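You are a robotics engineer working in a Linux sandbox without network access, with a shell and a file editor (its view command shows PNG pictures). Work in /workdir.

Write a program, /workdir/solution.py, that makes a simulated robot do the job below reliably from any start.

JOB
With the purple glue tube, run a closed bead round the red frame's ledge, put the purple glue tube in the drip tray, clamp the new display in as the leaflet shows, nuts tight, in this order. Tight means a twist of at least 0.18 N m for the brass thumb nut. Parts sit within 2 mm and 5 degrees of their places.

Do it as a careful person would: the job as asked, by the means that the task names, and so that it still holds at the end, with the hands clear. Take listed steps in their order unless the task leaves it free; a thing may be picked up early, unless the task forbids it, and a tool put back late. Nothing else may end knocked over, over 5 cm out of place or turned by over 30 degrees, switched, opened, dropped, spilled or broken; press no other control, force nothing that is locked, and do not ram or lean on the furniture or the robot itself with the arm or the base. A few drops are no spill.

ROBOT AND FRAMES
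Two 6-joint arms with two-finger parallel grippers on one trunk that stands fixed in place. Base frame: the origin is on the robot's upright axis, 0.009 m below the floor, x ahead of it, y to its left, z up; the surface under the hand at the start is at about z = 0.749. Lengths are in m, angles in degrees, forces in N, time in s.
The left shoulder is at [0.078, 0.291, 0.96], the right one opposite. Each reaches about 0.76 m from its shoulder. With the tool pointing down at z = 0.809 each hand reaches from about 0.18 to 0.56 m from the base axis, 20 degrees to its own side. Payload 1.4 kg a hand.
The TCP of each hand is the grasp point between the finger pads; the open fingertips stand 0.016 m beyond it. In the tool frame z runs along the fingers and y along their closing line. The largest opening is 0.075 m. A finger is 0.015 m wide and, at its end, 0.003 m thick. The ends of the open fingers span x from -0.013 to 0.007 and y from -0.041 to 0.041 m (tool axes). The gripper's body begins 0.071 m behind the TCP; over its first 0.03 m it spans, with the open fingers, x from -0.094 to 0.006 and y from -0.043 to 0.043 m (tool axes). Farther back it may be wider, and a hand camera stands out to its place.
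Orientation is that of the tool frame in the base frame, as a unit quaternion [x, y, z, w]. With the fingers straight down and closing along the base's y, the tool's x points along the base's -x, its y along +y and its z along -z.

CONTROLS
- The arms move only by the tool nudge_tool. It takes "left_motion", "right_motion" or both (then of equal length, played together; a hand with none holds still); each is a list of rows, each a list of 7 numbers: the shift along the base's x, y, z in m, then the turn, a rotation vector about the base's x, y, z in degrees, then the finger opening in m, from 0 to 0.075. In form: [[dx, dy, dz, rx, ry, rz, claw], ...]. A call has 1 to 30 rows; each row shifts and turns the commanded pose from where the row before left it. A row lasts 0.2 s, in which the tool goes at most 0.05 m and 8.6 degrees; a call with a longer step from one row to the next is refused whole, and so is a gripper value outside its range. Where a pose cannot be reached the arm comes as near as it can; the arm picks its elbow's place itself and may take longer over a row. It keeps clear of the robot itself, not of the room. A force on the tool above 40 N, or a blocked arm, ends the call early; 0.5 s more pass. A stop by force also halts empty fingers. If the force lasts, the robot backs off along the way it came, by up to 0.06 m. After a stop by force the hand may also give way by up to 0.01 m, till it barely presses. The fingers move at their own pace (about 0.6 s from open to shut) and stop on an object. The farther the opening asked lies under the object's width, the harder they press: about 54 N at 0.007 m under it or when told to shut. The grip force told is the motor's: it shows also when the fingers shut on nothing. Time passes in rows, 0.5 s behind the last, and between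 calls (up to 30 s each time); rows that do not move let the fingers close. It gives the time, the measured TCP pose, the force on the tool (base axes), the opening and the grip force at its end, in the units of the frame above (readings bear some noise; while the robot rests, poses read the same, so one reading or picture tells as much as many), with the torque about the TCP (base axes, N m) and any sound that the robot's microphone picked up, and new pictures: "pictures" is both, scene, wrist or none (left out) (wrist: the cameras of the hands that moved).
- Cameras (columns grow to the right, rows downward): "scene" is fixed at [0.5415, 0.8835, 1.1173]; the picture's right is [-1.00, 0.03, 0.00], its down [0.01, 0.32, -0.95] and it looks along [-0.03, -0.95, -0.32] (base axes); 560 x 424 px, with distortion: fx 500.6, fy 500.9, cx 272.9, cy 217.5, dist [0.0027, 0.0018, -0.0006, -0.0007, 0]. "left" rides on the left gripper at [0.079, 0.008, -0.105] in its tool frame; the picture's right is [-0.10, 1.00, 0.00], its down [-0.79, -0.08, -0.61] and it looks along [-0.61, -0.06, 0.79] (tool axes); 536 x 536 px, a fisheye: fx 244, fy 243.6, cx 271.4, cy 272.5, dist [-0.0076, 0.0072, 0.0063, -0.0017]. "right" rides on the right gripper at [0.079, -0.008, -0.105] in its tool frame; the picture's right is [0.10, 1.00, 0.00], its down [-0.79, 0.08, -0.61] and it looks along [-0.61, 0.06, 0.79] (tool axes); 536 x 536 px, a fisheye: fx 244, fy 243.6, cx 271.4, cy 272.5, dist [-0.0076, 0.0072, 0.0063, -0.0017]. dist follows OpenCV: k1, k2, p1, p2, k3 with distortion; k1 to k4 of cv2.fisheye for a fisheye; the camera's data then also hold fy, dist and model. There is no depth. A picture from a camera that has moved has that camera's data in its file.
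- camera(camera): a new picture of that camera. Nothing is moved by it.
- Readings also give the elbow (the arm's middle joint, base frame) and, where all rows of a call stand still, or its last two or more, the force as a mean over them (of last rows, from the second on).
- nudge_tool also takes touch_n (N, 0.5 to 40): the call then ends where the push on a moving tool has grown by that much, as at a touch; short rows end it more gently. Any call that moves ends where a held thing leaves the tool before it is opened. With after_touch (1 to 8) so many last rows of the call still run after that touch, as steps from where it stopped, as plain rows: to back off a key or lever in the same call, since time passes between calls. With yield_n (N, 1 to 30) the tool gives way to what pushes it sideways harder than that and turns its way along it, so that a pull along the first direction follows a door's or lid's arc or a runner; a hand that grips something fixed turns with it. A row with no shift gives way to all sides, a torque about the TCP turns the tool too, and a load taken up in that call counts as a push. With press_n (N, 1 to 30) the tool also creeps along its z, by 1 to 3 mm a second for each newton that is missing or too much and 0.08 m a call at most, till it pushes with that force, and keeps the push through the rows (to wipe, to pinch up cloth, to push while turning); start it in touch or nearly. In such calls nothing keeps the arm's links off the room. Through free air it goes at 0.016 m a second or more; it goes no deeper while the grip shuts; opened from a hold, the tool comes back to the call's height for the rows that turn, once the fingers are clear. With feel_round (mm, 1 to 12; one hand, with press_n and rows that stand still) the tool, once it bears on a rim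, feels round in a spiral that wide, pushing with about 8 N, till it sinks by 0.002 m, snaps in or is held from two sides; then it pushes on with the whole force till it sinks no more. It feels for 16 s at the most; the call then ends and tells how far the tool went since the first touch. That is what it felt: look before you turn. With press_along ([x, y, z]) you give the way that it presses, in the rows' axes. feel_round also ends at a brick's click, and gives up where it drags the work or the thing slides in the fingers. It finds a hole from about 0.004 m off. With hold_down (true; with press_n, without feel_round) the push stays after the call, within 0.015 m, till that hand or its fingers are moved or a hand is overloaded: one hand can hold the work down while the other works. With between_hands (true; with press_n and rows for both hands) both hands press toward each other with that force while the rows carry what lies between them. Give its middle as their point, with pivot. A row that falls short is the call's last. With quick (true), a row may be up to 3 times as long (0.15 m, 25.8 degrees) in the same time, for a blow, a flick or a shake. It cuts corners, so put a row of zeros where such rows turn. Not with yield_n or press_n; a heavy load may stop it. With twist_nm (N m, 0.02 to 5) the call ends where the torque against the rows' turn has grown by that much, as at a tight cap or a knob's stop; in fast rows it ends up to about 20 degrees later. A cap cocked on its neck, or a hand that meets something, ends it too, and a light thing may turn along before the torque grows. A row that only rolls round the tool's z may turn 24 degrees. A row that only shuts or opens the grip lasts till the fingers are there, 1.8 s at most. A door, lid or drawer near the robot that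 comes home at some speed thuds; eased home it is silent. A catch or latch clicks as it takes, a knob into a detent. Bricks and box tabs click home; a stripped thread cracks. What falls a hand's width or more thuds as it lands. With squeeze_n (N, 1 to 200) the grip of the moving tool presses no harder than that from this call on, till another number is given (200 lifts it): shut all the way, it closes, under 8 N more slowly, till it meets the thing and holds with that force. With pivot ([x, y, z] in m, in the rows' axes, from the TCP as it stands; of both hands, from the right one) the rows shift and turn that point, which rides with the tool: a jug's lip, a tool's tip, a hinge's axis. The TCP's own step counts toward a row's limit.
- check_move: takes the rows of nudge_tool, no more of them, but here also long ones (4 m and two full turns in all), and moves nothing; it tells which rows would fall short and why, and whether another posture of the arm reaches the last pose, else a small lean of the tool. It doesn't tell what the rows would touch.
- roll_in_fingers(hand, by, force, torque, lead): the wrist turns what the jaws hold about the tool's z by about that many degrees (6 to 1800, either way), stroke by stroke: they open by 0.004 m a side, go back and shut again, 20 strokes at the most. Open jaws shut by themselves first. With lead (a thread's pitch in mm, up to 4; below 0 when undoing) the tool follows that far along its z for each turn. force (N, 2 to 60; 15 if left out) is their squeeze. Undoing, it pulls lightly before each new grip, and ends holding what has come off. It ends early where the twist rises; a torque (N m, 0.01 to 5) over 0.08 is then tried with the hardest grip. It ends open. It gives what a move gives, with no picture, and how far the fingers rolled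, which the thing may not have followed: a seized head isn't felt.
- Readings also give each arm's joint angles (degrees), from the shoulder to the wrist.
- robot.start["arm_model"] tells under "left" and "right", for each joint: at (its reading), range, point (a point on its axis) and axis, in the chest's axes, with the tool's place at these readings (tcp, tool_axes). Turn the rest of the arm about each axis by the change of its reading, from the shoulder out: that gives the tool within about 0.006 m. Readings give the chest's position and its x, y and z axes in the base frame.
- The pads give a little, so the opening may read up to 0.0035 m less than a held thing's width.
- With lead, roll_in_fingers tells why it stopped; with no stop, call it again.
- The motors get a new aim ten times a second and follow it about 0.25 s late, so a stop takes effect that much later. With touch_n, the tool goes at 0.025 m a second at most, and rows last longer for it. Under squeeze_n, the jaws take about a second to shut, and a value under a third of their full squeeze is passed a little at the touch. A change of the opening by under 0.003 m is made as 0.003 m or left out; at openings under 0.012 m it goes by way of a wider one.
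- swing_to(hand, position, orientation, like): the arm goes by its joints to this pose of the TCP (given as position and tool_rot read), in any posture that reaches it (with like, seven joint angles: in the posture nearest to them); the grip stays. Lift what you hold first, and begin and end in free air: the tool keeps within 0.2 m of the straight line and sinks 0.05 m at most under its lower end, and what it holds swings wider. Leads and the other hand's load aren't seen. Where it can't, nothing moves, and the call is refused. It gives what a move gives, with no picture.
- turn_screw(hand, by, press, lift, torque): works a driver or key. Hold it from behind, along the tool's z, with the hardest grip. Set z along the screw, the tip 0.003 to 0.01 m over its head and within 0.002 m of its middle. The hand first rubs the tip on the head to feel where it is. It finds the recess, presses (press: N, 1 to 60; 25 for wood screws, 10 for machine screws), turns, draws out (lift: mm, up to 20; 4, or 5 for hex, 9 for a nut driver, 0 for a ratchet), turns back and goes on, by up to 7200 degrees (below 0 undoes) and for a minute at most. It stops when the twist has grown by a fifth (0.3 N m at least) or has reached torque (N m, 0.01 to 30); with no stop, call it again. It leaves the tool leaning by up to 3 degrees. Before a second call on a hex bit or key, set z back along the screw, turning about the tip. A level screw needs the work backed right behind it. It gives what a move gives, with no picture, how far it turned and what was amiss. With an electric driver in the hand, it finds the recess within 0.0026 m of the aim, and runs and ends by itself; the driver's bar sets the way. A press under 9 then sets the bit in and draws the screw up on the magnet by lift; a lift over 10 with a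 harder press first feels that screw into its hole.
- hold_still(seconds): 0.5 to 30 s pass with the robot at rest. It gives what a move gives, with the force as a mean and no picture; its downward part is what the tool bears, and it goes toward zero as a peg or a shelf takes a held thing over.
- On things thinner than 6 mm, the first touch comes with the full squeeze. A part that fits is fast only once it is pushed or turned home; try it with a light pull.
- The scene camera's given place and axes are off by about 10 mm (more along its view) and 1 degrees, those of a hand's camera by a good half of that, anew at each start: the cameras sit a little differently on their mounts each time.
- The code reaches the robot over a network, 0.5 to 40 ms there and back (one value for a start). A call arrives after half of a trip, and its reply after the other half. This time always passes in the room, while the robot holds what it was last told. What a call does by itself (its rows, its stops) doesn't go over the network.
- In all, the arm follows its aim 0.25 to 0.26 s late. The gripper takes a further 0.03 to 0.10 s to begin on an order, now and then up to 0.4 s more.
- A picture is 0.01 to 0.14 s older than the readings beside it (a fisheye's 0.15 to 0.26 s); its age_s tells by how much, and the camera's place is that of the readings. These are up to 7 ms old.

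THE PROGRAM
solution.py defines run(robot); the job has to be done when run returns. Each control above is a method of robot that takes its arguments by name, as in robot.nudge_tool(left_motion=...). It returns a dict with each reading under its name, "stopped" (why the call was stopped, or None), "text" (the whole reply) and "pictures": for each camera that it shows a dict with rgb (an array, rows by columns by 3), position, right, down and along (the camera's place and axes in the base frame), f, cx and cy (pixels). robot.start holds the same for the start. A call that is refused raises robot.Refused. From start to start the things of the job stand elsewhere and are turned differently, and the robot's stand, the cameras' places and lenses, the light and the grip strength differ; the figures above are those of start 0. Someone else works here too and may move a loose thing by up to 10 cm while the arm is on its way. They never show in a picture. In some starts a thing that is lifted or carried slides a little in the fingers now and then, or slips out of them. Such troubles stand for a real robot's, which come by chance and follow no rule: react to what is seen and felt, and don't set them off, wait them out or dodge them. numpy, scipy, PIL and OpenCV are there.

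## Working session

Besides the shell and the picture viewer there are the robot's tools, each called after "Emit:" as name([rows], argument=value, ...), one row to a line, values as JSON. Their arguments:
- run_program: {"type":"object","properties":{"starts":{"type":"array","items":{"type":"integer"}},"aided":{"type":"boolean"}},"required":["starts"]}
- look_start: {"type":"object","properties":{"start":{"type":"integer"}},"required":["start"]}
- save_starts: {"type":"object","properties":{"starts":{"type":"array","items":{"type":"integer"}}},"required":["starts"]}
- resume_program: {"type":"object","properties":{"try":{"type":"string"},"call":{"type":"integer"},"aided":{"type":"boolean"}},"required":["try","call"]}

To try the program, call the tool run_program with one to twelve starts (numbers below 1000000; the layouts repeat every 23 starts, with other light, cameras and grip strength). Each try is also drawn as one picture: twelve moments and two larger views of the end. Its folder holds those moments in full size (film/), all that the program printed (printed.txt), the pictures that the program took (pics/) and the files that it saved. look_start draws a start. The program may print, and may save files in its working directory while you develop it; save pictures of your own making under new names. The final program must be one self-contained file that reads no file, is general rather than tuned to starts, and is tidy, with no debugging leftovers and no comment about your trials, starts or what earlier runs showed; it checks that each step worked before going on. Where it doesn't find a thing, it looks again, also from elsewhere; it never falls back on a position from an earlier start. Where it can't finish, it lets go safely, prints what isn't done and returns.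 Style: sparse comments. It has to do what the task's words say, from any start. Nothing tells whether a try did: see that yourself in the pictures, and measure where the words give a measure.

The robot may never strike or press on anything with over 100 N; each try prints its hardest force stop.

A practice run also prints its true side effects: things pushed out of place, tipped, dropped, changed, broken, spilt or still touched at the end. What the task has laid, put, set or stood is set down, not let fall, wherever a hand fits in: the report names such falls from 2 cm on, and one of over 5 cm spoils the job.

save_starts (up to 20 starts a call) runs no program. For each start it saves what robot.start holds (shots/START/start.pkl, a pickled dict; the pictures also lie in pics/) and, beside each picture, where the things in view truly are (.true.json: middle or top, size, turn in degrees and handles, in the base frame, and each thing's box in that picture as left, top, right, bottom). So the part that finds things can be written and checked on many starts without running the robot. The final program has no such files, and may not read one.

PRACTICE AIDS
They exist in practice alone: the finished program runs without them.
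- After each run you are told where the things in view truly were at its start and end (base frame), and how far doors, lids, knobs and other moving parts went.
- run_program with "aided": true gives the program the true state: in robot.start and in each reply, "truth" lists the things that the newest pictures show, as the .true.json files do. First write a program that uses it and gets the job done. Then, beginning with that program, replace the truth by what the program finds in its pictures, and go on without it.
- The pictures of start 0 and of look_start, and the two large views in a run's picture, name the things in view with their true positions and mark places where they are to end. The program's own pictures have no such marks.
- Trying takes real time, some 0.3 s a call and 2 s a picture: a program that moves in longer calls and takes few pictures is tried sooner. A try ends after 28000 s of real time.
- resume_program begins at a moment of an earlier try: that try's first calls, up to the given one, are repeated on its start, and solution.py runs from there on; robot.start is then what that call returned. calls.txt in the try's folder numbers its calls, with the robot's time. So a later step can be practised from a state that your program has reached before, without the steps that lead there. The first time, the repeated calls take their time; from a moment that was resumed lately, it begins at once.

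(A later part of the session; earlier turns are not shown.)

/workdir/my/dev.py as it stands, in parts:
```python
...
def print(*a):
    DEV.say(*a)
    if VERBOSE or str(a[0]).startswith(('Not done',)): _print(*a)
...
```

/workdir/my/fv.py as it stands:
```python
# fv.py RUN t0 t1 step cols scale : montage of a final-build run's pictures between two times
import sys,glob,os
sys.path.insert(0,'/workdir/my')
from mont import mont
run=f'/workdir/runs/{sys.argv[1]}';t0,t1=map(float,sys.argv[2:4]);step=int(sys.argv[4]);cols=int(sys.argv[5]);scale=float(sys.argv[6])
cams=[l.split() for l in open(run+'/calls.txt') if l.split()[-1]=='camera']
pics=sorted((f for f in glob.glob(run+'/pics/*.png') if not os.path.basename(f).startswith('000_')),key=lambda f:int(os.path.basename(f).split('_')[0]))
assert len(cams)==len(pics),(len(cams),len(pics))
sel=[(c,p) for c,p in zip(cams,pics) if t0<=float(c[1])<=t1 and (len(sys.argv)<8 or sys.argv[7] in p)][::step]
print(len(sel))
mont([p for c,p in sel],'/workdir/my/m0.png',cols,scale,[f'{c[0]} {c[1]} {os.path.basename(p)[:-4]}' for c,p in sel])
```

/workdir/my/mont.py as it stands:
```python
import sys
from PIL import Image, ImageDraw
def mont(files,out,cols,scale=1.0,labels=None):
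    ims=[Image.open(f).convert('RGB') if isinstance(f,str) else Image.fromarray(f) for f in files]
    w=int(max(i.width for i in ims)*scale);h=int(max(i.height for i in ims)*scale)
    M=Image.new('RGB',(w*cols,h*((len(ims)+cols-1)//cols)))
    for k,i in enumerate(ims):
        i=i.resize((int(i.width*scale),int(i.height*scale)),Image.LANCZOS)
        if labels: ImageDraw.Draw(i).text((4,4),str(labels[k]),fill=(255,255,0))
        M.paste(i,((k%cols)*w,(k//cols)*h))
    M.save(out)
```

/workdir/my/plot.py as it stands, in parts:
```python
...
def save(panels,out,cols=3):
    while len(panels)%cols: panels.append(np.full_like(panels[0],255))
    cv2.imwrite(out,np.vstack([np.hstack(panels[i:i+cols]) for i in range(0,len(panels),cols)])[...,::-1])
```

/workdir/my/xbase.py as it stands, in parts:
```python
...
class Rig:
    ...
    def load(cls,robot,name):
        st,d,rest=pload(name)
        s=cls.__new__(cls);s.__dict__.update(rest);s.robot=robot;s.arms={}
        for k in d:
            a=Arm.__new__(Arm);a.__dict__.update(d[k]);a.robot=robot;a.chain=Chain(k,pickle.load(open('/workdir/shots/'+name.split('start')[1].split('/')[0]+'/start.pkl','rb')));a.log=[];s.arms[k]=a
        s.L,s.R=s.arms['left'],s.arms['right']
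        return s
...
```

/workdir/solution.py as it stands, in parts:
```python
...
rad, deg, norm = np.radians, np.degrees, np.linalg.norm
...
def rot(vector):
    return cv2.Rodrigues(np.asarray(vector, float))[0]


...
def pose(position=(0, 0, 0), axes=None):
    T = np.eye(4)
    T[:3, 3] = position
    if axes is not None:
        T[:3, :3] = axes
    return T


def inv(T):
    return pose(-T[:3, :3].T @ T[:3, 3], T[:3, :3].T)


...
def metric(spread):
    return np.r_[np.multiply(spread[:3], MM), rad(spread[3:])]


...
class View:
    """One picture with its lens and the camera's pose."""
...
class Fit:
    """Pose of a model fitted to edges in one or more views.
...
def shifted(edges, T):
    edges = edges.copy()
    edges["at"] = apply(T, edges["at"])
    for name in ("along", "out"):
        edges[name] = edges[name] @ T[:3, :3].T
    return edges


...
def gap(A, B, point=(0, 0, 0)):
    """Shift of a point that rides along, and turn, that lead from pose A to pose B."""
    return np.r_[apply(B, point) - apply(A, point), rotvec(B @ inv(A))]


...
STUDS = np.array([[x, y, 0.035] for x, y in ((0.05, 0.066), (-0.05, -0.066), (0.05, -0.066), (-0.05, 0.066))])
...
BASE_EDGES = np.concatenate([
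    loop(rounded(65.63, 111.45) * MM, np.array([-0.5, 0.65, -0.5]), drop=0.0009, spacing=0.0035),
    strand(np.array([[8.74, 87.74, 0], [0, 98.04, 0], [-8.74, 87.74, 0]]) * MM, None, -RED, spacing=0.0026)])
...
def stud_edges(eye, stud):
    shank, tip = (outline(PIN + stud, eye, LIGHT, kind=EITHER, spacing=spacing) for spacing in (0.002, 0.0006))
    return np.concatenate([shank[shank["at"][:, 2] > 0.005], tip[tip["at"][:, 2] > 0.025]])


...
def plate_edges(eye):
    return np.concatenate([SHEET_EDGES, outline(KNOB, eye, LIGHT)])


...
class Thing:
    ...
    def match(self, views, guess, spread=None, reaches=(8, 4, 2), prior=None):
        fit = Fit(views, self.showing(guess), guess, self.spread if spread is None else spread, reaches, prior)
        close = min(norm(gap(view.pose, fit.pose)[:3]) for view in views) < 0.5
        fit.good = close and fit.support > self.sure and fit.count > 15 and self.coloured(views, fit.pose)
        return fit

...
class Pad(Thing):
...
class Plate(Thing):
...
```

View /workdir/my/m0.png

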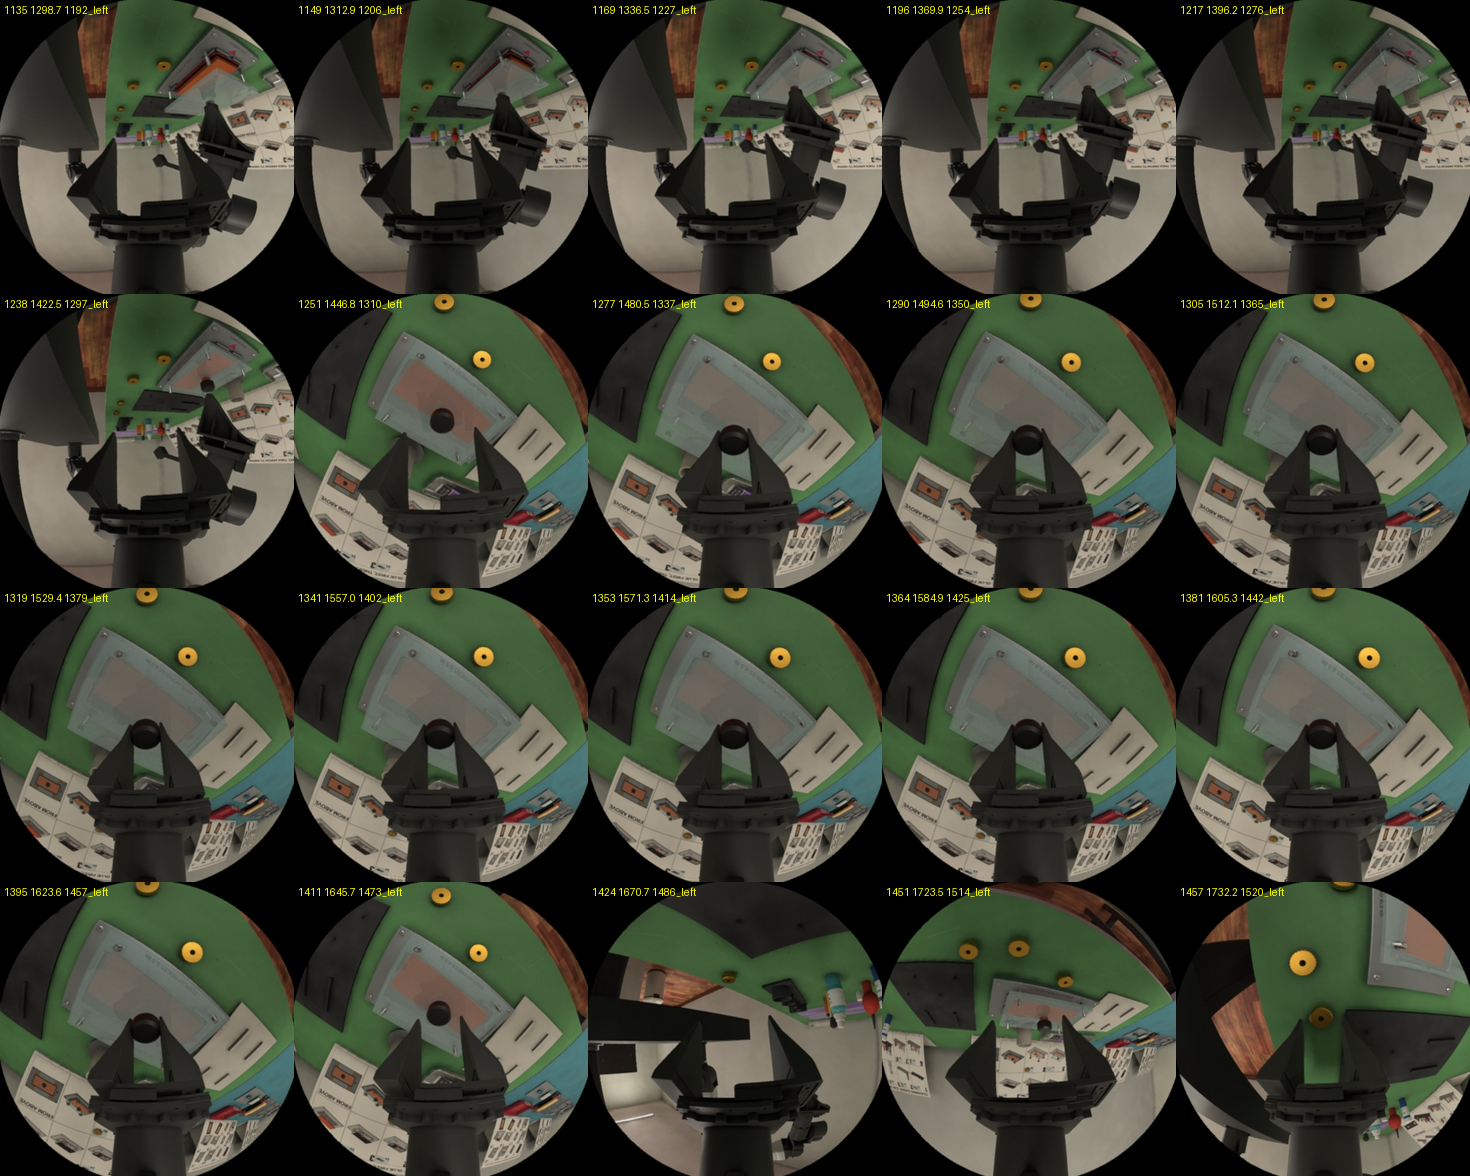

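```bash
cd /workdir && ls runs/061_start183/pics | grep png | sort -n | awk -F_ '$1>1270 && $1<1340' | tr '\n' ' '; python - <<'E'
from PIL import Image
import glob
d='runs/061_start183/pics/'
def crop(n,box): return Image.open(d+n+'.png').crop(box).resize((720,720),Image.LANCZOS)
ims=[crop('1310_left',(120,40,420,340)),crop('1473_left',(120,40,420,340)),crop('1297_left',(270,20,490,240)),Image.open(glob.glob(d+'129[89]_right.png')[0]).crop((120,20,450,350)).resize((720,720),Image.LANCZOS)]
M=Image.new('RGB',(1440,1440))
for k,i in enumerate(ims): M.paste(i,(k%2*720,k//2*720))
M.save('my/m0.png')
E
```

```text
1276_left.png 1278_right.png 1290_left.png 1292_right.png 1297_left.png 1300_right.png 1307_left.png 1310_left.png 1316_left.png 1335_right.png 1337_left.png Traceback (most recent call last):
  File "<stdin>", line 5, in <module>
IndexError: list index out of range
```

View /workdir/my/m0.png

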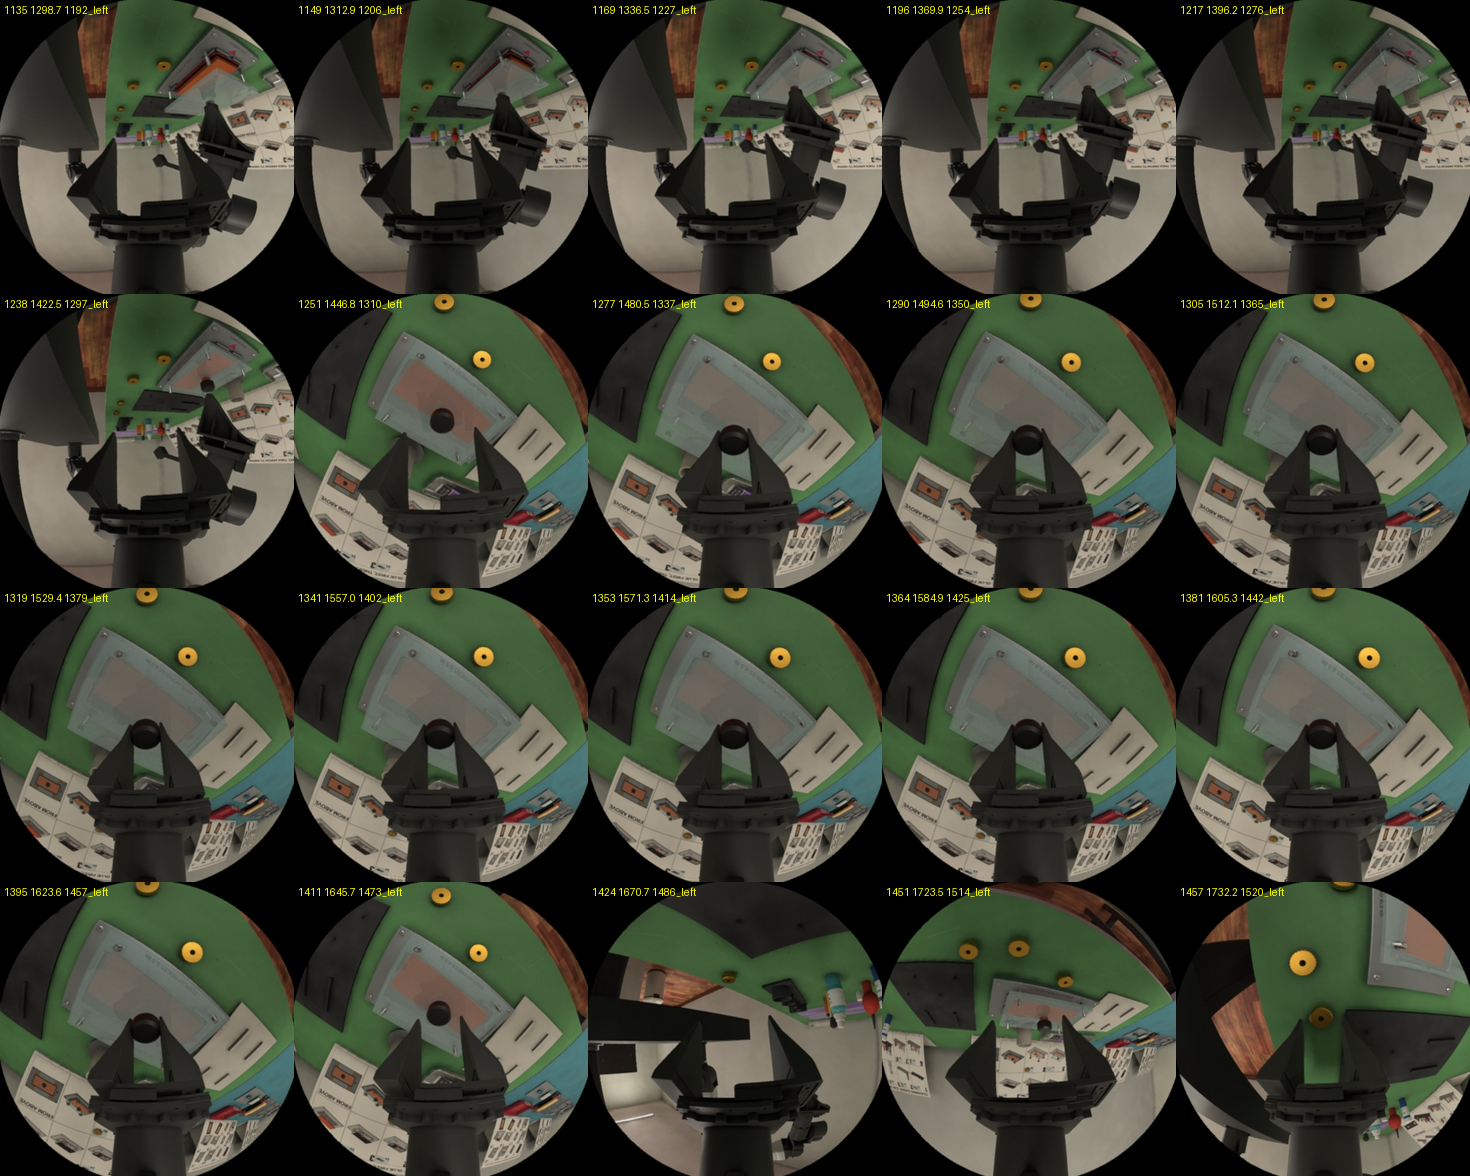

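```bash
cd /workdir && python - <<'E'
from PIL import Image
d='runs/061_start183/pics/'
def crop(n,box): return Image.open(d+n+'.png').crop(box).resize((520,520),Image.LANCZOS)
ims=[crop('1292_right',(100,20,450,370)),crop('1300_right',(100,20,450,370)),crop('1297_left',(270,20,490,240)),crop('1310_left',(120,40,420,340)),crop('1337_left',(120,40,420,340)),crop('1473_left',(120,40,420,340))]
M=Image.new('RGB',(1560,1040))
for k,i in enumerate(ims): M.paste(i,(k%3*520,k//3*520))
M.save('my/m0.png')
E
```

```text
(no output)
```

View /workdir/my/m0.png

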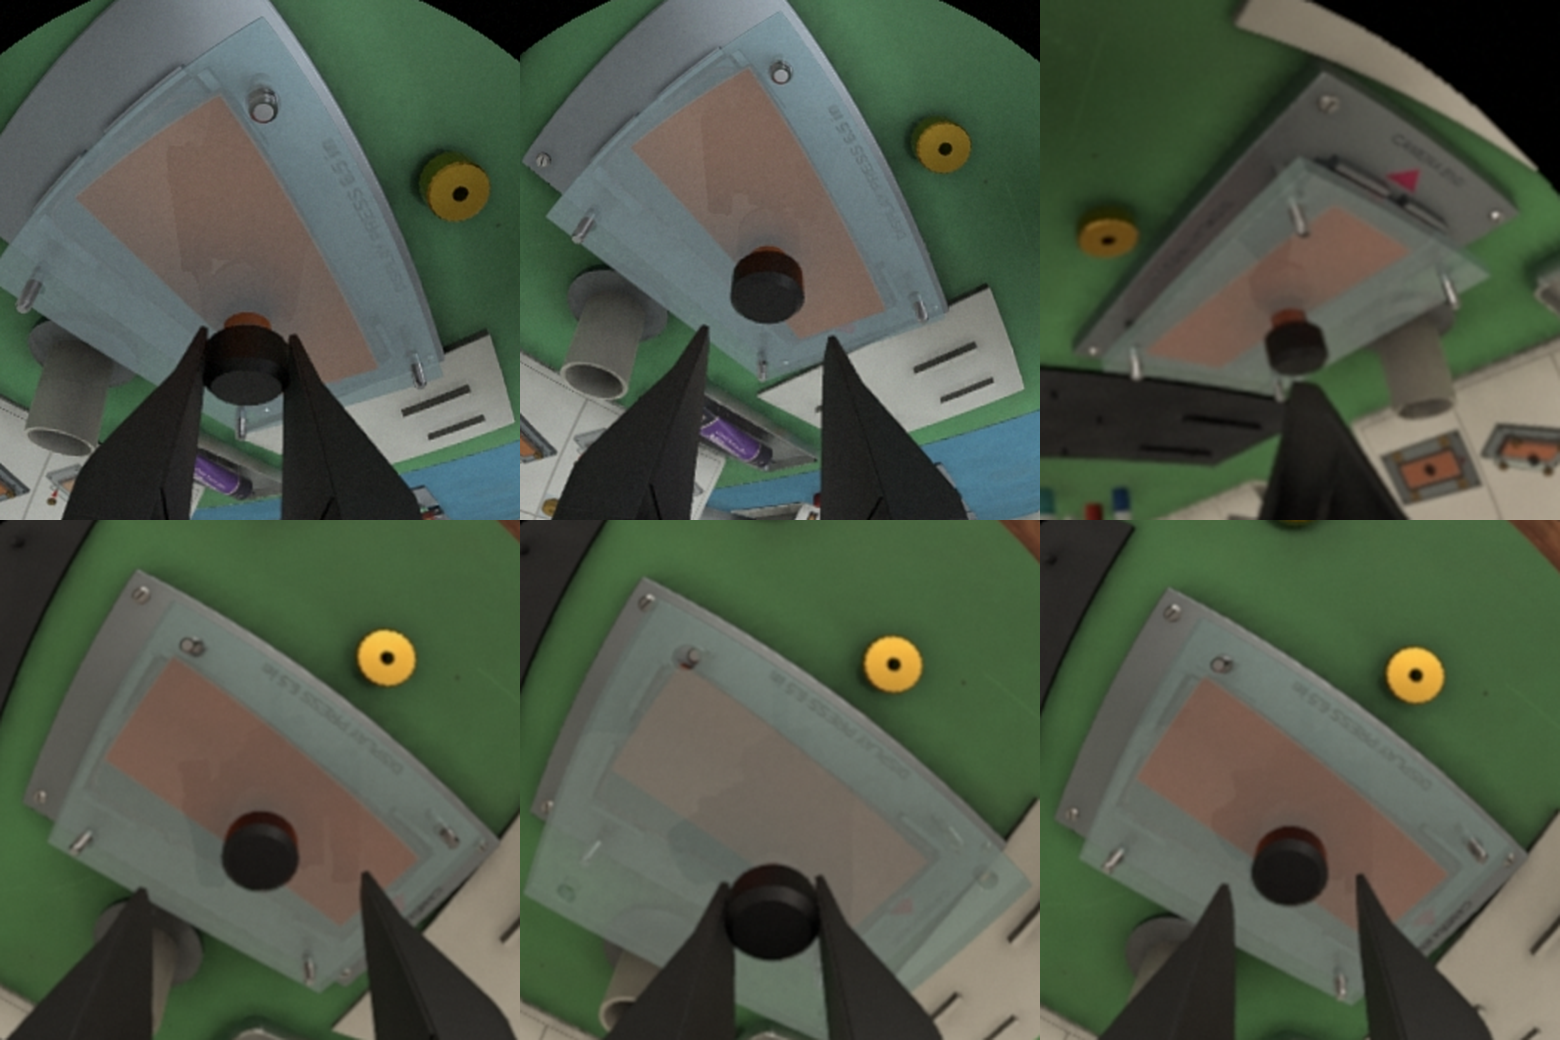

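```bash
cd /workdir && python my/fv.py 061_start183 1730 3300 4 6 0.5
```

```text
20
```

View /workdir/my/m0.png

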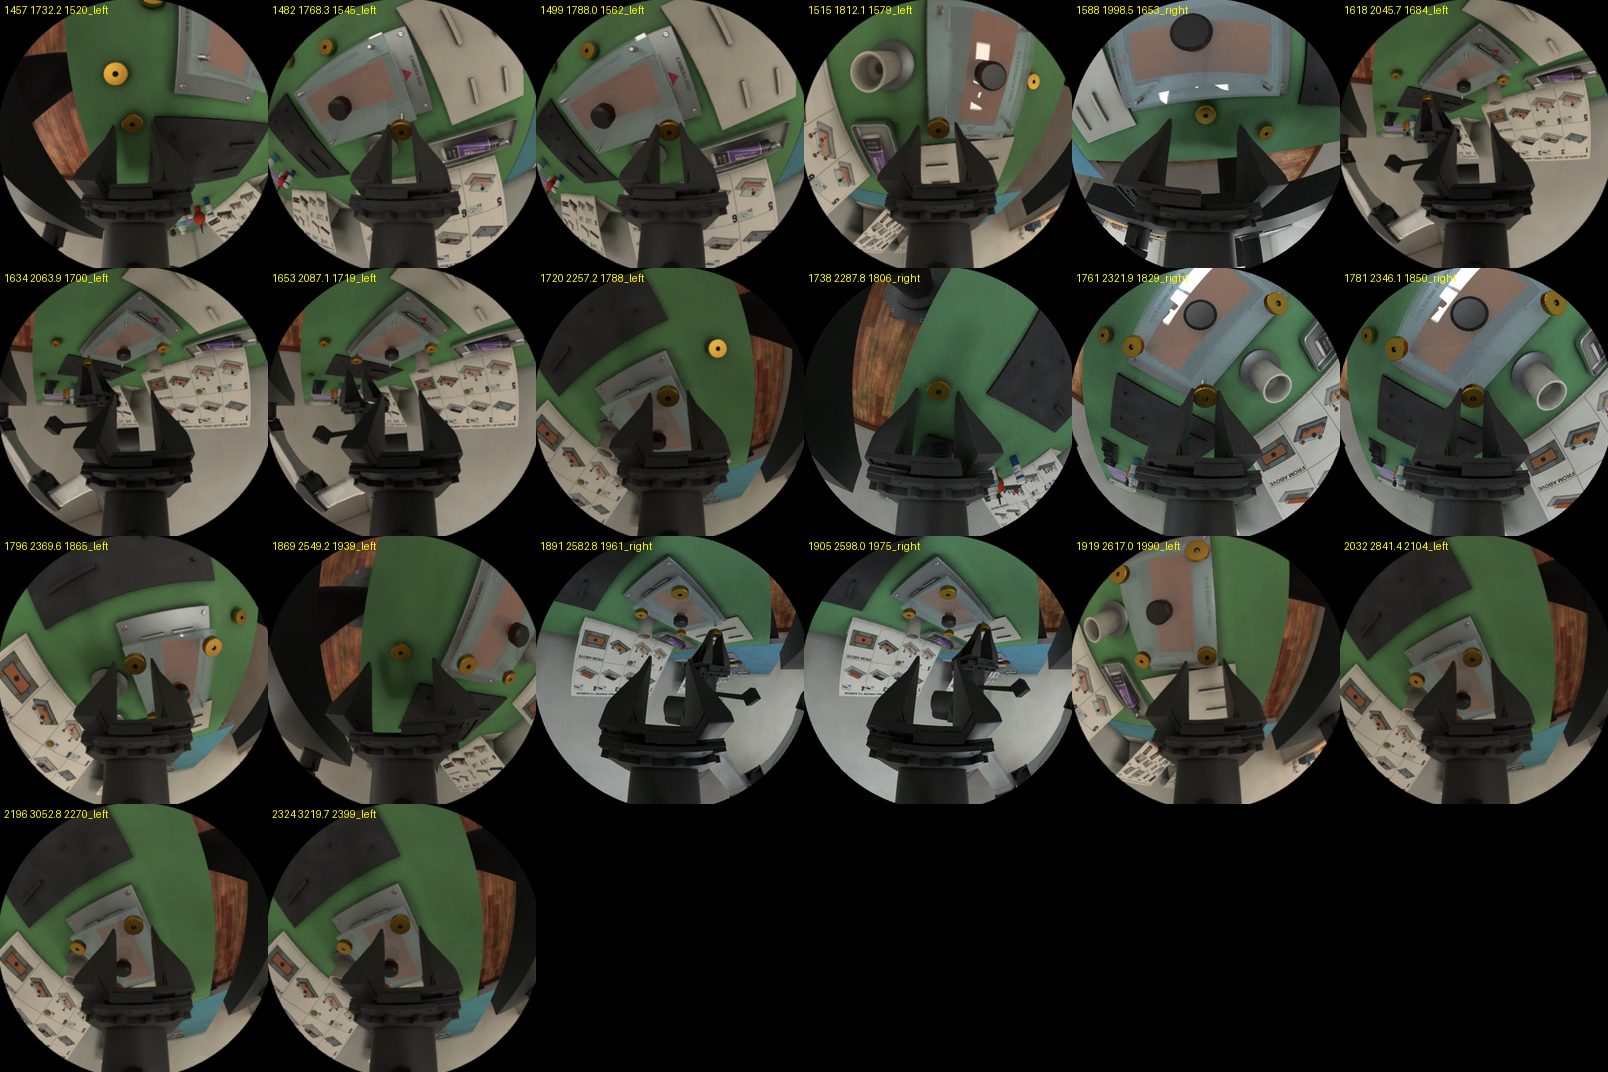

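```bash
cd /workdir && ls runs/061_start183/pics | grep png | sort -n | awk -F_ '$1>1560 && $1<2000' | tr '\n' ' '; python my/fv.py 061_start183 1790 2110 1 6 0.5
```

```text
1562_left.png 1566_left.png 1568_right.png 1576_left.png 1579_left.png 1639_left.png 1645_right.png 1648_right.png 1653_right.png 1657_right.png 1678_left.png 1681_right.png 1684_left.png 1686_right.png 1693_left.png 1696_right.png 1700_left.png 1702_right.png 1713_left.png 1715_right.png 1719_left.png 1721_right.png 1726_left.png 1729_left.png 1788_left.png 1796_right.png 1799_right.png 1802_right.png 1806_right.png 1822_left.png 1824_right.png 1827_left.png 1829_right.png 1834_left.png 1836_right.png 1848_left.png 1850_right.png 1854_left.png 1856_right.png 1861_left.png 1865_left.png 1925_left.png 1932_left.png 1936_left.png 1939_left.png 1943_left.png 1956_right.png 1958_left.png 1961_right.png 1963_left.png 1967_right.png 1969_left.png 1975_right.png 1977_left.png 1982_left.png 1984_right.png 1990_left.png 1993_left.png 23
```

View /workdir/my/m0.png

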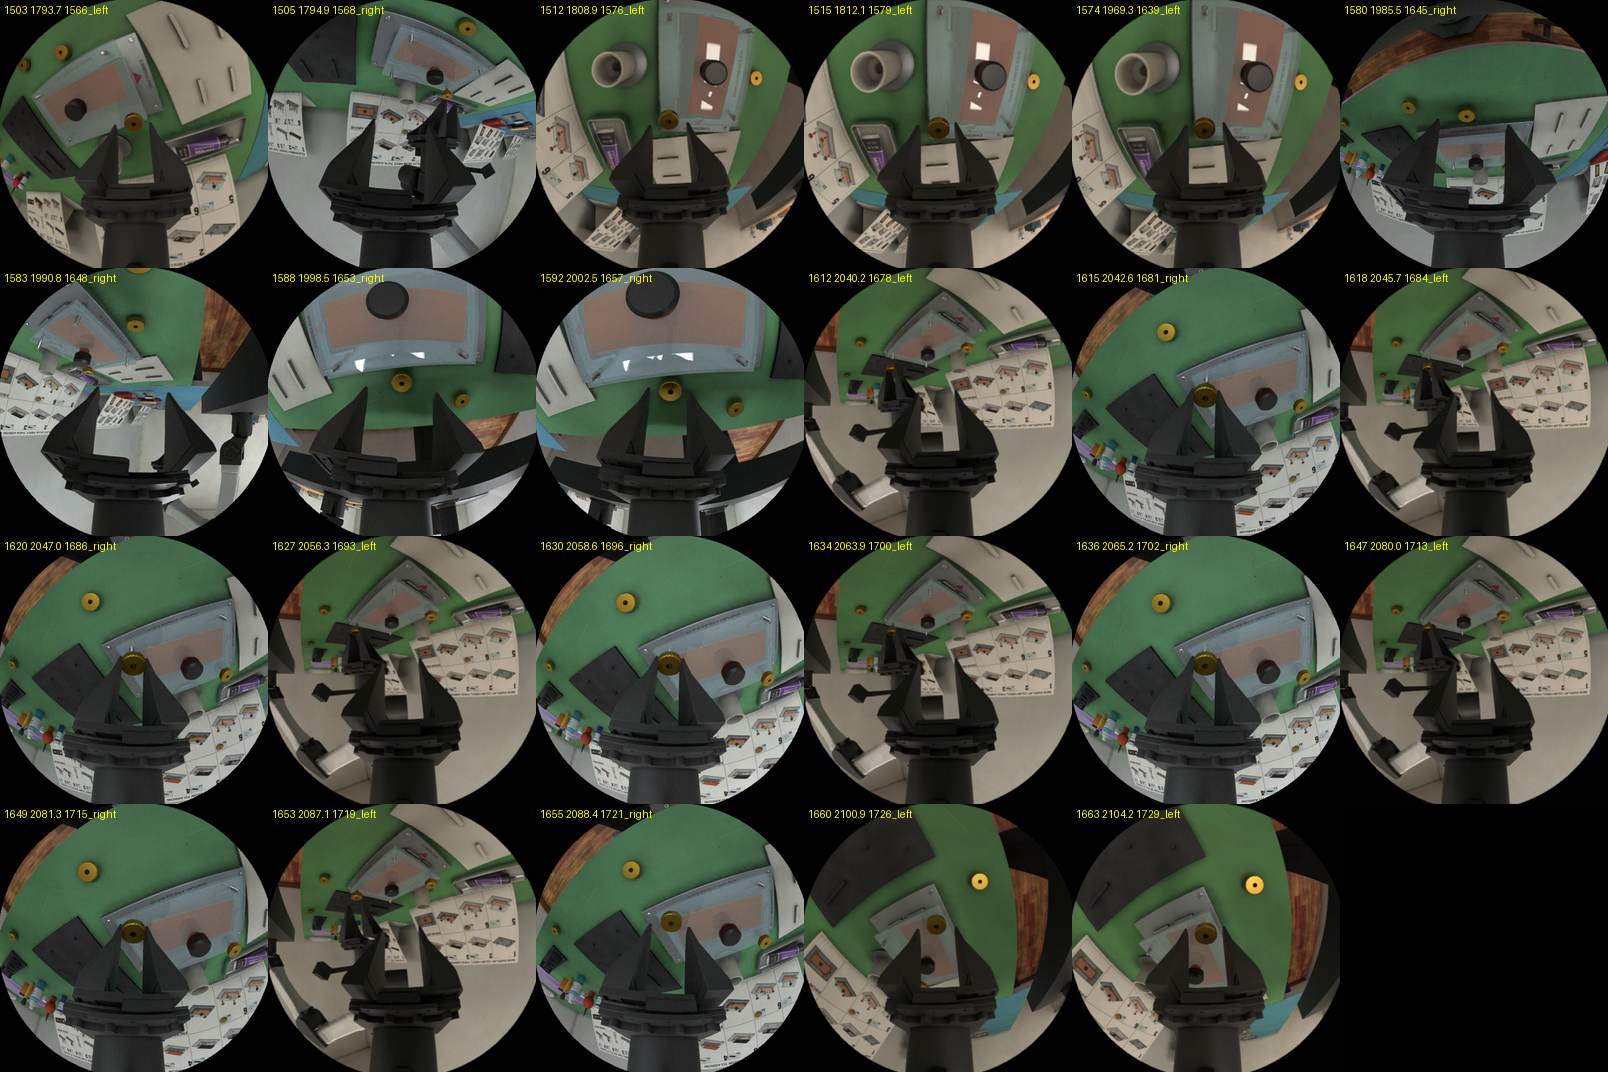

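```bash
cd /workdir && cat src/cam.py src/fit.py src/press.py src/parts.py | grep -v '^$' | head -300
```

```text
# ----------------------------------------------------------------- cameras
class View:
    """One picture with its lens and the camera's pose."""
    def __init__(self, picture):
        self.rgb = np.asarray(picture["rgb"], np.float32)
        axes = np.array([picture["right"], picture["down"], picture["along"]], float).T
        self.pose = pose(picture["position"], rot(rotvec(axes)))
        self.focal = np.array([picture["f"], picture.get("fy", picture["f"])])
        self.centre = np.array([picture["cx"], picture["cy"]])
        self.dist = np.asarray(picture.get("dist", np.zeros(5)), float)
        self.fisheye = picture.get("model") == "fisheye"
        h, w = self.rgb.shape[:2]
        self.usable = np.zeros((h, w), np.uint8)
        self.usable[2:-2, 2:-2] = 1
        if self.fisheye:
            rows, cols = np.mgrid[:h, :w]
            self.usable[np.hypot(cols - self.centre[0], rows - self.centre[1]) > w / 2 - 3] = 0
    def _bend(self, t):
        k = self.dist
        if self.fisheye:
            return 1 + t ** 2 * (k[0] + t ** 2 * (k[1] + t ** 2 * (k[2] + t ** 2 * k[3])))
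        return 1 + t ** 2 * (k[0] + t ** 2 * k[1])
    def project(self, p):
        p = np.asarray(p, float)
        r = np.hypot(p[..., 0], p[..., 1]) + 1e-12
        t = np.minimum(np.arctan2(r, p[..., 2]), 1.4)
        if not self.fisheye:
            t = np.tan(t)
        return p[..., :2] * (t * self._bend(t) / r)[..., None] * self.focal + self.centre
    def pixel(self, points):
        return self.project(apply(inv(self.pose), points))
    def ray(self, pixels):
        m = (np.asarray(pixels, float) - self.centre) / self.focal
        t = r = norm(m, axis=-1, keepdims=True) + 1e-12
        for _ in range(4):
            t = r / self._bend(t)
        if not self.fisheye:
            t = np.arctan(t)
        return np.concatenate([m / r * np.sin(t), np.cos(t)], -1)
    def sample(self, image, pixels, how=cv2.INTER_LINEAR):
        uv = np.asarray(pixels, np.float32)
        flat = uv.reshape(-1, uv.shape[-2], 2)
        return cv2.remap(image, flat, None, how).reshape(uv.shape[:-1] + image.shape[2:])
    def sees(self, pixels):
        return self.sample(self.usable, pixels, cv2.INTER_NEAREST) > 0
    def within(self, T):
        """The same view, placed in the frame T."""
        view = copy.copy(self)
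        view.pose = inv(T) @ self.pose
        return view
    def without(self, T, solids):
        """The same view less the pixels that convex solids at pose T cover."""
        view = copy.copy(self)
        view.usable = self.usable.copy()
        for solid in solids:
            points = apply(inv(self.pose) @ T, ((solid[:, None] + solid) / 2).reshape(-1, 3))
            points = points[points[:, 2] > 0]
            if len(points) > 2:
                hull = cv2.convexHull(np.round(self.project(points)).astype(np.int32))
                cv2.fillConvexPoly(view.usable, hull, 0)
                cv2.polylines(view.usable, [hull], True, 0, 4)
        return view
# ------------------------------------------------------------ edge fitting
LIGHT = np.array([0.33, 0.34, 0.33])
GREEN = np.array([-0.6, 1.0, -0.4])
RED = np.array([1.0, -0.6, -0.4])
STEP, RIDGE, EITHER = range(3)
EDGE = np.dtype([("at", float, 3), ("along", float, 3), ("out", float, 3),
                 ("tint", float, 3), ("kind", int), ("drop", float)])
def strand(points, out, tint, kind=STEP, drop=0.0, spacing=0.002):
    """Edge samples along a polyline; tint is the colour that grows toward out.
    Where the wall under the edge faces the camera, the outline lies lower by drop."""
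    points = np.asarray(points, float)
    legs = np.diff(points, axis=0)
    marks = np.r_[0, np.cumsum(norm(legs, axis=1))]
    count = max(1, round(marks[-1] / spacing))
    stations = (np.arange(count) + 0.5) * marks[-1] / count
    leg = np.searchsorted(marks, stations) - 1
    edges = np.zeros(count, EDGE)
    edges["along"] = unit(legs[leg])
    edges["at"] = points[leg] + edges["along"] * (stations - marks[leg])[:, None]
    edges["out"] = np.cross(edges["along"], Z) if out is None else out
    edges["tint"], edges["kind"], edges["drop"] = tint, kind, drop
    return edges
def loop(points, tint, **style):
    return strand([*points, points[0]], None, tint, **style)
def rounded(half_x, half_y, z=0.0, radius=0.0, centre=(0, 0)):
    points = []
    for k, (sx, sy) in enumerate([(1, 1), (-1, 1), (-1, -1), (1, -1)]):
        for a in (k + np.linspace(0, 1, 5 if radius else 1)) * np.pi / 2:
            points.append([centre[0] + sx * (half_x - radius) + radius * math.cos(a),
                           centre[1] + sy * (half_y - radius) + radius * math.sin(a), z])
    return np.array(points)
def circle(radius, z=0.0, centre=(0, 0), count=32):
    a = np.arange(count) * 2 * np.pi / count
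    return np.c_[centre[0] + radius * np.cos(a), centre[1] + radius * np.sin(a), np.full(count, z)]
def outline(solid, eye, tint, **style):
    """Edge samples along the silhouette of a convex solid, seen from eye."""
    ahead = unit(solid.mean(0) - eye)
    right = unit(np.cross(ahead, [0.01, 0.02, 1]))
    rays = solid - eye
    flat = np.c_[rays @ right, rays @ np.cross(ahead, right)] / (rays @ ahead)[:, None]
    hull = solid[cv2.convexHull(flat.astype(np.float32), returnPoints=False).ravel()]
    edges = loop(hull, tint, **style)
    edges["out"] = unit(np.cross(edges["along"], edges["at"] - eye))
    return edges
def toward(edges, eye, least=0.25):
    return edges[(unit((eye - edges["at"]) * [1, 1, 0]) * edges["out"]).sum(1) > least]
class Match:
    """Where the edges of a model at pose T (in the camera's frame) show in a picture."""
    def __init__(self, view, T, edges, reach, least=1.2):
        eye = inv(T)[:3, 3]
        if callable(edges):
            edges = edges(eye)
        facing = ((eye - edges["at"]) * edges["out"]).sum(1) > 0
        points = edges["at"] - np.outer(edges["drop"] * facing, Z)
        uv = view.project(apply(T, points))
        along = unit(view.project(apply(T, points + 1e-4 * edges["along"])) - uv + 1e-12)
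        normal = along[:, ::-1] * [1, -1]
        outward = view.project(apply(T, points + 1e-4 * edges["out"])) - uv
        normal *= np.where((normal * outward).sum(1) < 0, -1, 1)[:, None]
        offsets = np.arange(-reach - 3, reach + 3.1, 0.5)
        scan = uv[:, None] + normal[:, None] * offsets[:, None]
        colour = sum(view.sample(view.rgb, scan + k * along[:, None]) for k in (-1.2, 0, 1.2)) / 3
        profile = (colour * edges["tint"][:, None]).sum(2)
        slope = 2 * ndimage.gaussian_filter1d(profile, 1.6, order=1, mode="nearest")
        crest = -4 * ndimage.gaussian_filter1d(profile - profile.mean(1, keepdims=True), 2.4, order=2, mode="nearest")
        change = 1.2 * norm(ndimage.gaussian_filter1d(colour, 1.6, axis=1, order=1, mode="nearest"), axis=2)
        response = np.choose(edges["kind"][:, None], [slope, crest, change])
        before, middle, after = response[:, :-2], response[:, 1:-1], response[:, 2:]
        peak = (middle >= before) & (middle > after) & (middle > least) & (abs(offsets[1:-1]) <= reach)
        peak &= view.sees(scan[:, 1:-1])
        score = np.where(peak, np.sqrt(abs(middle)) * np.exp(-0.5 * (offsets[1:-1] / reach) ** 2), 0)
        pick = np.arange(len(edges)), score.argmax(1)
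        shift = 0.25 * (before[pick] - after[pick]) / np.minimum(before[pick] - 2 * middle[pick] + after[pick], -1e-6)
        self.view = view
        self.visible = view.sees(uv)
        self.found = self.visible & (score[pick] > 0)
        self.points, self.normal = points[self.found], normal[self.found]
        self.pixels = (uv + normal * (offsets[1:-1][pick[1]] + shift)[:, None])[self.found]
        self.weight = np.minimum(1, middle[pick][self.found] / (3 * least))
    def errors(self, T):
        return ((self.view.project(apply(T, self.points)) - self.pixels) * self.normal).sum(1)
class Fit:
    """Pose of a model fitted to edges in one or more views.
    spread holds the prior's sigmas: three shifts (mm) and three turns (degrees) in the model's axes."""
    NOISE = 0.8
    def __init__(self, views, edges, guess, spread, reaches=(6, 3, 2), prior=None):
        prior = guess if prior is None else prior
        scale = metric(spread)
        offset = inv(prior) @ guess
        x = np.r_[offset[:3, 3], rotvec(offset)] / scale
        eyes = [inv(view.pose) for view in views]
        def placed(x):
            return prior @ pose(x[:3] * scale[:3], rot(x[3:] * scale[3:]))
        def errors(x):
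            T = placed(x)
            return np.concatenate([m.errors(eye @ T) for m, eye in zip(self.matches, eyes)])
        for reach in reaches:
            self.matches = [Match(view, eye @ placed(x), edges, reach) for view, eye in zip(views, eyes)]
            trust = np.concatenate([m.weight for m in self.matches]) / self.NOISE ** 2
            for width in (1.0, 0.5, 0.3, 0.2):
                e = errors(x)
                J = np.stack([(errors(x + 1e-3 * d) - e) / 1e-3 for d in np.eye(6)], 1)
                w = trust / (1 + (e / (width * reach + 0.2)) ** 2) ** 2
                H = J.T @ (J * w[:, None]) + np.eye(6)
                x = x - np.linalg.solve(H, J.T @ (w * e) + x)
        e = errors(x)
        self.pose = placed(x)
        self.cover = np.linalg.inv(H) * np.outer(scale, scale)
        self.count = int((abs(e) < 0.9).sum())
        self.support = self.count / max(1, sum(m.visible.sum() for m in self.matches))
def shifted(edges, T):
    edges = edges.copy()
    edges["at"] = apply(T, edges["at"])
    for name in ("along", "out"):
        edges[name] = edges[name] @ T[:3, :3].T
    return edges
# --------------------------------------------------------------- the press
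LEDGE_Z = 0.00593
TABLE_Z = -0.012
STUDS = np.array([[x, y, 0.035] for x, y in ((0.05, 0.066), (-0.05, -0.066), (0.05, -0.066), (-0.05, 0.066))])
PIN = np.r_[circle(2.95, -32, count=16), circle(2.95, -1, count=16), circle(2.1, 0, count=16)] * MM
def patch(xs, ys):
    return box(xs, ys, [LEDGE_Z / MM])[[3, 1, 0, 2]] * MM
BASE_EDGES = np.concatenate([
    loop(rounded(65.63, 111.45) * MM, np.array([-0.5, 0.65, -0.5]), drop=0.0009, spacing=0.0035),
    strand(np.array([[8.74, 87.74, 0], [0, 98.04, 0], [-8.74, 87.74, 0]]) * MM, None, -RED, spacing=0.0026)])
RIM = loop(rounded(35.07, 77.89, 6.83, 7.94) * MM, RED, kind=RIDGE, spacing=0.0035)
FRAME_EDGES = np.concatenate([
    RIM,
    loop(patch((-28.84, 28.8), (-56.83, -9.15)), LIGHT, spacing=0.0026),
    strand(patch((14.14, 27.55), (-70.21, -57.34))[[1, 2, 3, 0]], None, LIGHT, spacing=0.003),
    strand(patch((-28.5, -10.58), (3.6, 31.47))[[2, 3, 0, 1]], None, LIGHT, spacing=0.0026)])
PRESS_EDGES = np.concatenate([BASE_EDGES, FRAME_EDGES])
def stud_edges(eye, stud):
    shank, tip = (outline(PIN + stud, eye, LIGHT, kind=EITHER, spacing=spacing) for spacing in (0.002, 0.0006))
    return np.concatenate([shank[shank["at"][:, 2] > 0.005], tip[tip["at"][:, 2] > 0.025]])
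# --------------------------------------------------------------- the parts
def drum(*rows, centre=(0, 0)):
    return np.concatenate([circle(radius, z, centre) for z, radius in rows]) * MM
ORANGE = np.array([0.8, -0.3, -0.5])
BRASS = np.array([0.9, -0.1, -0.8])
DISPLAY_SOLID = np.r_[rounded(34, 76.5, 0, 8), rounded(34, 76.5, 3, 8)] * MM
DISPLAY_EDGES = np.concatenate([
    loop(rounded(33.86, 76.43, 3, 7.94) * MM, (1, 0, 0), drop=0.0025, spacing=0.003),
    loop(np.array([[11, 57.86, 3], [0, 70.56, 3], [-11, 57.86, 3]]) * MM, -RED)])
PAD_SOLID = box((-28, 28), (-72, 72), (0, 8)) * MM
SHEET = box((-62, 62), (-84, 84), (0, 8)) * MM
SHEET_SIDES = [box(xs, ys, (0, 8)) * MM for s in (1, -1) for xs, ys in (((60 * s, 63 * s), (-84, 84)), ((-62, 62), (82 * s, 85 * s)))]
KNOB = drum((17.6, 12.1), (19.6, 14.8), (32.4, 14.8), (34.4, 13))
SHEET_EDGES = np.concatenate([loop(rounded(61.9, 83.8, 8) * MM, LIGHT, kind=EITHER, drop=0.0075, spacing=0.003),
                              *(loop(circle(0.00386, 0.008, stud), LIGHT, kind=EITHER) for stud in STUDS)])
NUT_SOLID = drum((3.7, 12.2), (4.7, 12.55), (13, 12.55), (14, 12.25))
NUT_HUB = drum((0.2, 7.9), (3.7, 7.9))
NUT_FACES = [np.concatenate([loop(circle(0.01235, rim), -BRASS, spacing=0.0015), loop(circle(0.0029, hole), BRASS, spacing=0.001)])
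             for rim, hole in ((0.004, 0), (0.0137, 0.014))]
def pad_edges(eye, half_width):
    shape, top = (loop(rounded(half_width, 71.83, 8) * MM, -ORANGE, drop=drop, spacing=0.003) for drop in (0.0075, 0))
    return np.concatenate([shape, top[((eye - top["at"]) * top["out"]).sum(1) > 0.25 * abs(eye[2])]])
def plate_edges(eye):
    return np.concatenate([SHEET_EDGES, outline(KNOB, eye, LIGHT)])
def nut_edges(eye):
    steep = unit(eye - 0.009 * Z)[2]
    wall, hub = outline(NUT_SOLID, eye, -BRASS), outline(NUT_HUB, eye, -BRASS, spacing=0.001)
    behind = (wall["at"][:, 2] - 0.009) * np.sign(steep) < 0.003
    head = np.concatenate([NUT_FACES[int(steep > 0)], wall[behind & (abs(steep) < 0.85)]])
    if abs(steep) > 0.5:
        return head
    beside = (abs(head["at"] @ unit(np.cross(Z, eye))) > 0.006) | (head["at"][:, 2] > 0.005)
    return np.concatenate([head[beside], hub[hub["at"][:, 2] < 0.001]])
TRAY_EDGES = loop(rounded(109.8, 42.3, 17, 12) * MM, np.array([-0.7, 0.85, -0.5]), spacing=0.005)
STAND_FOOT = drum((0, 35), (4, 35))
STAND_CUP = drum((5, 19.5), (62, 19.5))
def stand_edges(eye):
    cup = outline(STAND_CUP, eye, GREEN, spacing=0.003)
    return np.concatenate([outline(STAND_FOOT, eye, GREEN, spacing=0.003), cup[abs(cup["at"][:, 2] - 0.045) < 0.016],
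                           loop(circle(0.017, 0.062), LIGHT, spacing=0.003)])
```

```bash
cd /workdir && cat > my/fp.py <<'E'
# pad and plate offsets in a final-build run's pictures
import sys,json,glob,os
sys.path.insert(0,'/workdir')
from solution import *
from PIL import Image
np.set_printoptions(precision=1,suppress=True)
run=f'/workdir/runs/{sys.argv[1]}';x,y,z,yaw=map(float,sys.argv[2].split(','))
P=pose([x,y,z-.004],rot(Z*rad(yaw+180)))
marks=lambda eye: np.concatenate([BASE_EDGES]+[stud_edges(eye,s) for s in STUDS])
for n in sys.argv[3:]:
    f=glob.glob(f'{run}/pics/{n}_*.png')[0]
    d=json.load(open(f[:-4]+'.json'));d['rgb']=np.array(Image.open(f).convert('RGB'));v=View(d);C=v.pose;best=None
    both=lambda eye: np.concatenate([BASE_EDGES,shifted(plate_edges(eye-Z*.0155),pose(Z*.0155))])
    for a in itertools.product((-6,-3,0,3,6),(-6,-3,0,3,6),(0,)):
        v.pose=C@pose(axes=rot(rad(a)))
        fit=Fit([v],both,P,(15,15,15,4,4,4),(16,10,6,3,2))
        if best is None or fit.count>best[0].count: best=fit,v.pose
    v.pose=inv(best[0].pose)@best[1]
    fit=Fit([v],marks,np.eye(4),(2,2,2,.5,.5,.5),(3,2));v.pose=inv(fit.pose)@v.pose
    pad=Pad();pad.tinge=.03
    fp=max((pad.match([v],pose([dx,0,.0075]),(4,4,.3,.1,.1,3)) for dx in (0,-.005,-.009,.005)),key=counted)
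    fl=Plate().match([v],pose(Z*.0155),(3,3,3,2,2,3))
    print(n,best[0].count,fit.count,'pad',fp.count,gap(np.eye(4),fp.pose)[[0,1,5]]*[1e3,1e3,57.3],'plate',fl.count,gap(np.eye(4),fl.pose)/metric(np.ones(6)))
E
python my/fp.py 061_start183 .389,.098,.758,180 1292 1300 1310 1337 1473 1545 1566 1579 1639 1653 1657 1681 1696 1721 1729 1788 1829 1865 1990
```

```text
1292 350 376 pad 68 [-6.9 -0.8 -4.1] plate 217 [ 0.3  0.6 15.5 -0.   0.3 -0.1]
1300 396 376 pad 67 [-7.5 -1.4 -4.2] plate 262 [ 0.3  0.6 15.2  0.   0.2 -0. ]
1310 375 345 pad 79 [-7.6 -3.3 -4.1] plate 248 [ 0.5 -0.2 14.6  1.   0.1  0. ]
1337 181 144 pad 59 [-4.8 -3.1 -3.2] plate 111 [ 0.8 -2.1 15.9  2.1 -0.2 -0.4]
1473 384 394 pad 80 [-7.  -2.2 -4.2] plate 224 [-0.4 -0.4 15.2  0.4  0.2  0.3]
1545 363 348 pad 76 [-8.6 -4.3 -3.6] plate 275 [-0.5 -0.5 14.8  0.3 -0.5  0.7]
1566 373 329 pad 90 [-8.7 -4.4 -3.6] plate 259 [-0.5 -0.6 15.  -0.  -0.3  0.6]
1579 236 255 pad 67 [-8.7 -2.4 -3.9] plate 176 [ 0.6 -0.6 16.9 -0.   0.5  0.5]
1639 273 259 pad 72 [-10.9  -2.1  -4.2] plate 179 [ 0.3 -0.3 16.7  0.   0.5  0.3]
1653 236 200 pad 93 [-8.5 -2.1 -4. ] plate 184 [-0.4 -0.1 15.5 -0.1  0.5  0.5]
1657 154 179 pad 84 [-1.8 -3.  -4.4] plate 67 [ 0.2  0.6 18.2  0.2  0.  -0.1]
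1681 378 324 pad 74 [-8.  -2.9 -4. ] plate 224 [-0.3 -0.2 15.2  0.   0.6  0.5]
1696 383 317 pad 76 [-8. -3. -4.] plate 180 [-1.2  0.4 16.1  3.5  1.7  2. ]
1721 394 313 pad 80 [-7.8 -2.1 -4. ] plate 229 [-0.3 -0.1 15.2 -0.1  0.6  0.5]
1729 202 210 pad 80 [-7.7  2.4 -4.9] plate 130 [ 1.6  2.1 14.2  0.1 -0.8 -0.9]
1788 207 210 pad 55 [-5.5  1.4 -4.3] plate 132 [ 0.7  1.1 14.7  0.3 -1.2 -0.7]
1829 175 138 pad 40 [-8.3 -3.1 -1.4] plate 115 [ 0.2 -0.2 14.3  0.7  0.5  0.2]
1865 238 243 pad 70 [-8.4 -1.9 -3.8] plate 189 [ 0.2 -1.1 16.   0.4  1.9  0.6]
1990 307 213 pad 79 [-6.9 -2.4 -4.2] plate 156 [-2.6 -1.4 19.5 -1.3  1.2 -0.1]
```

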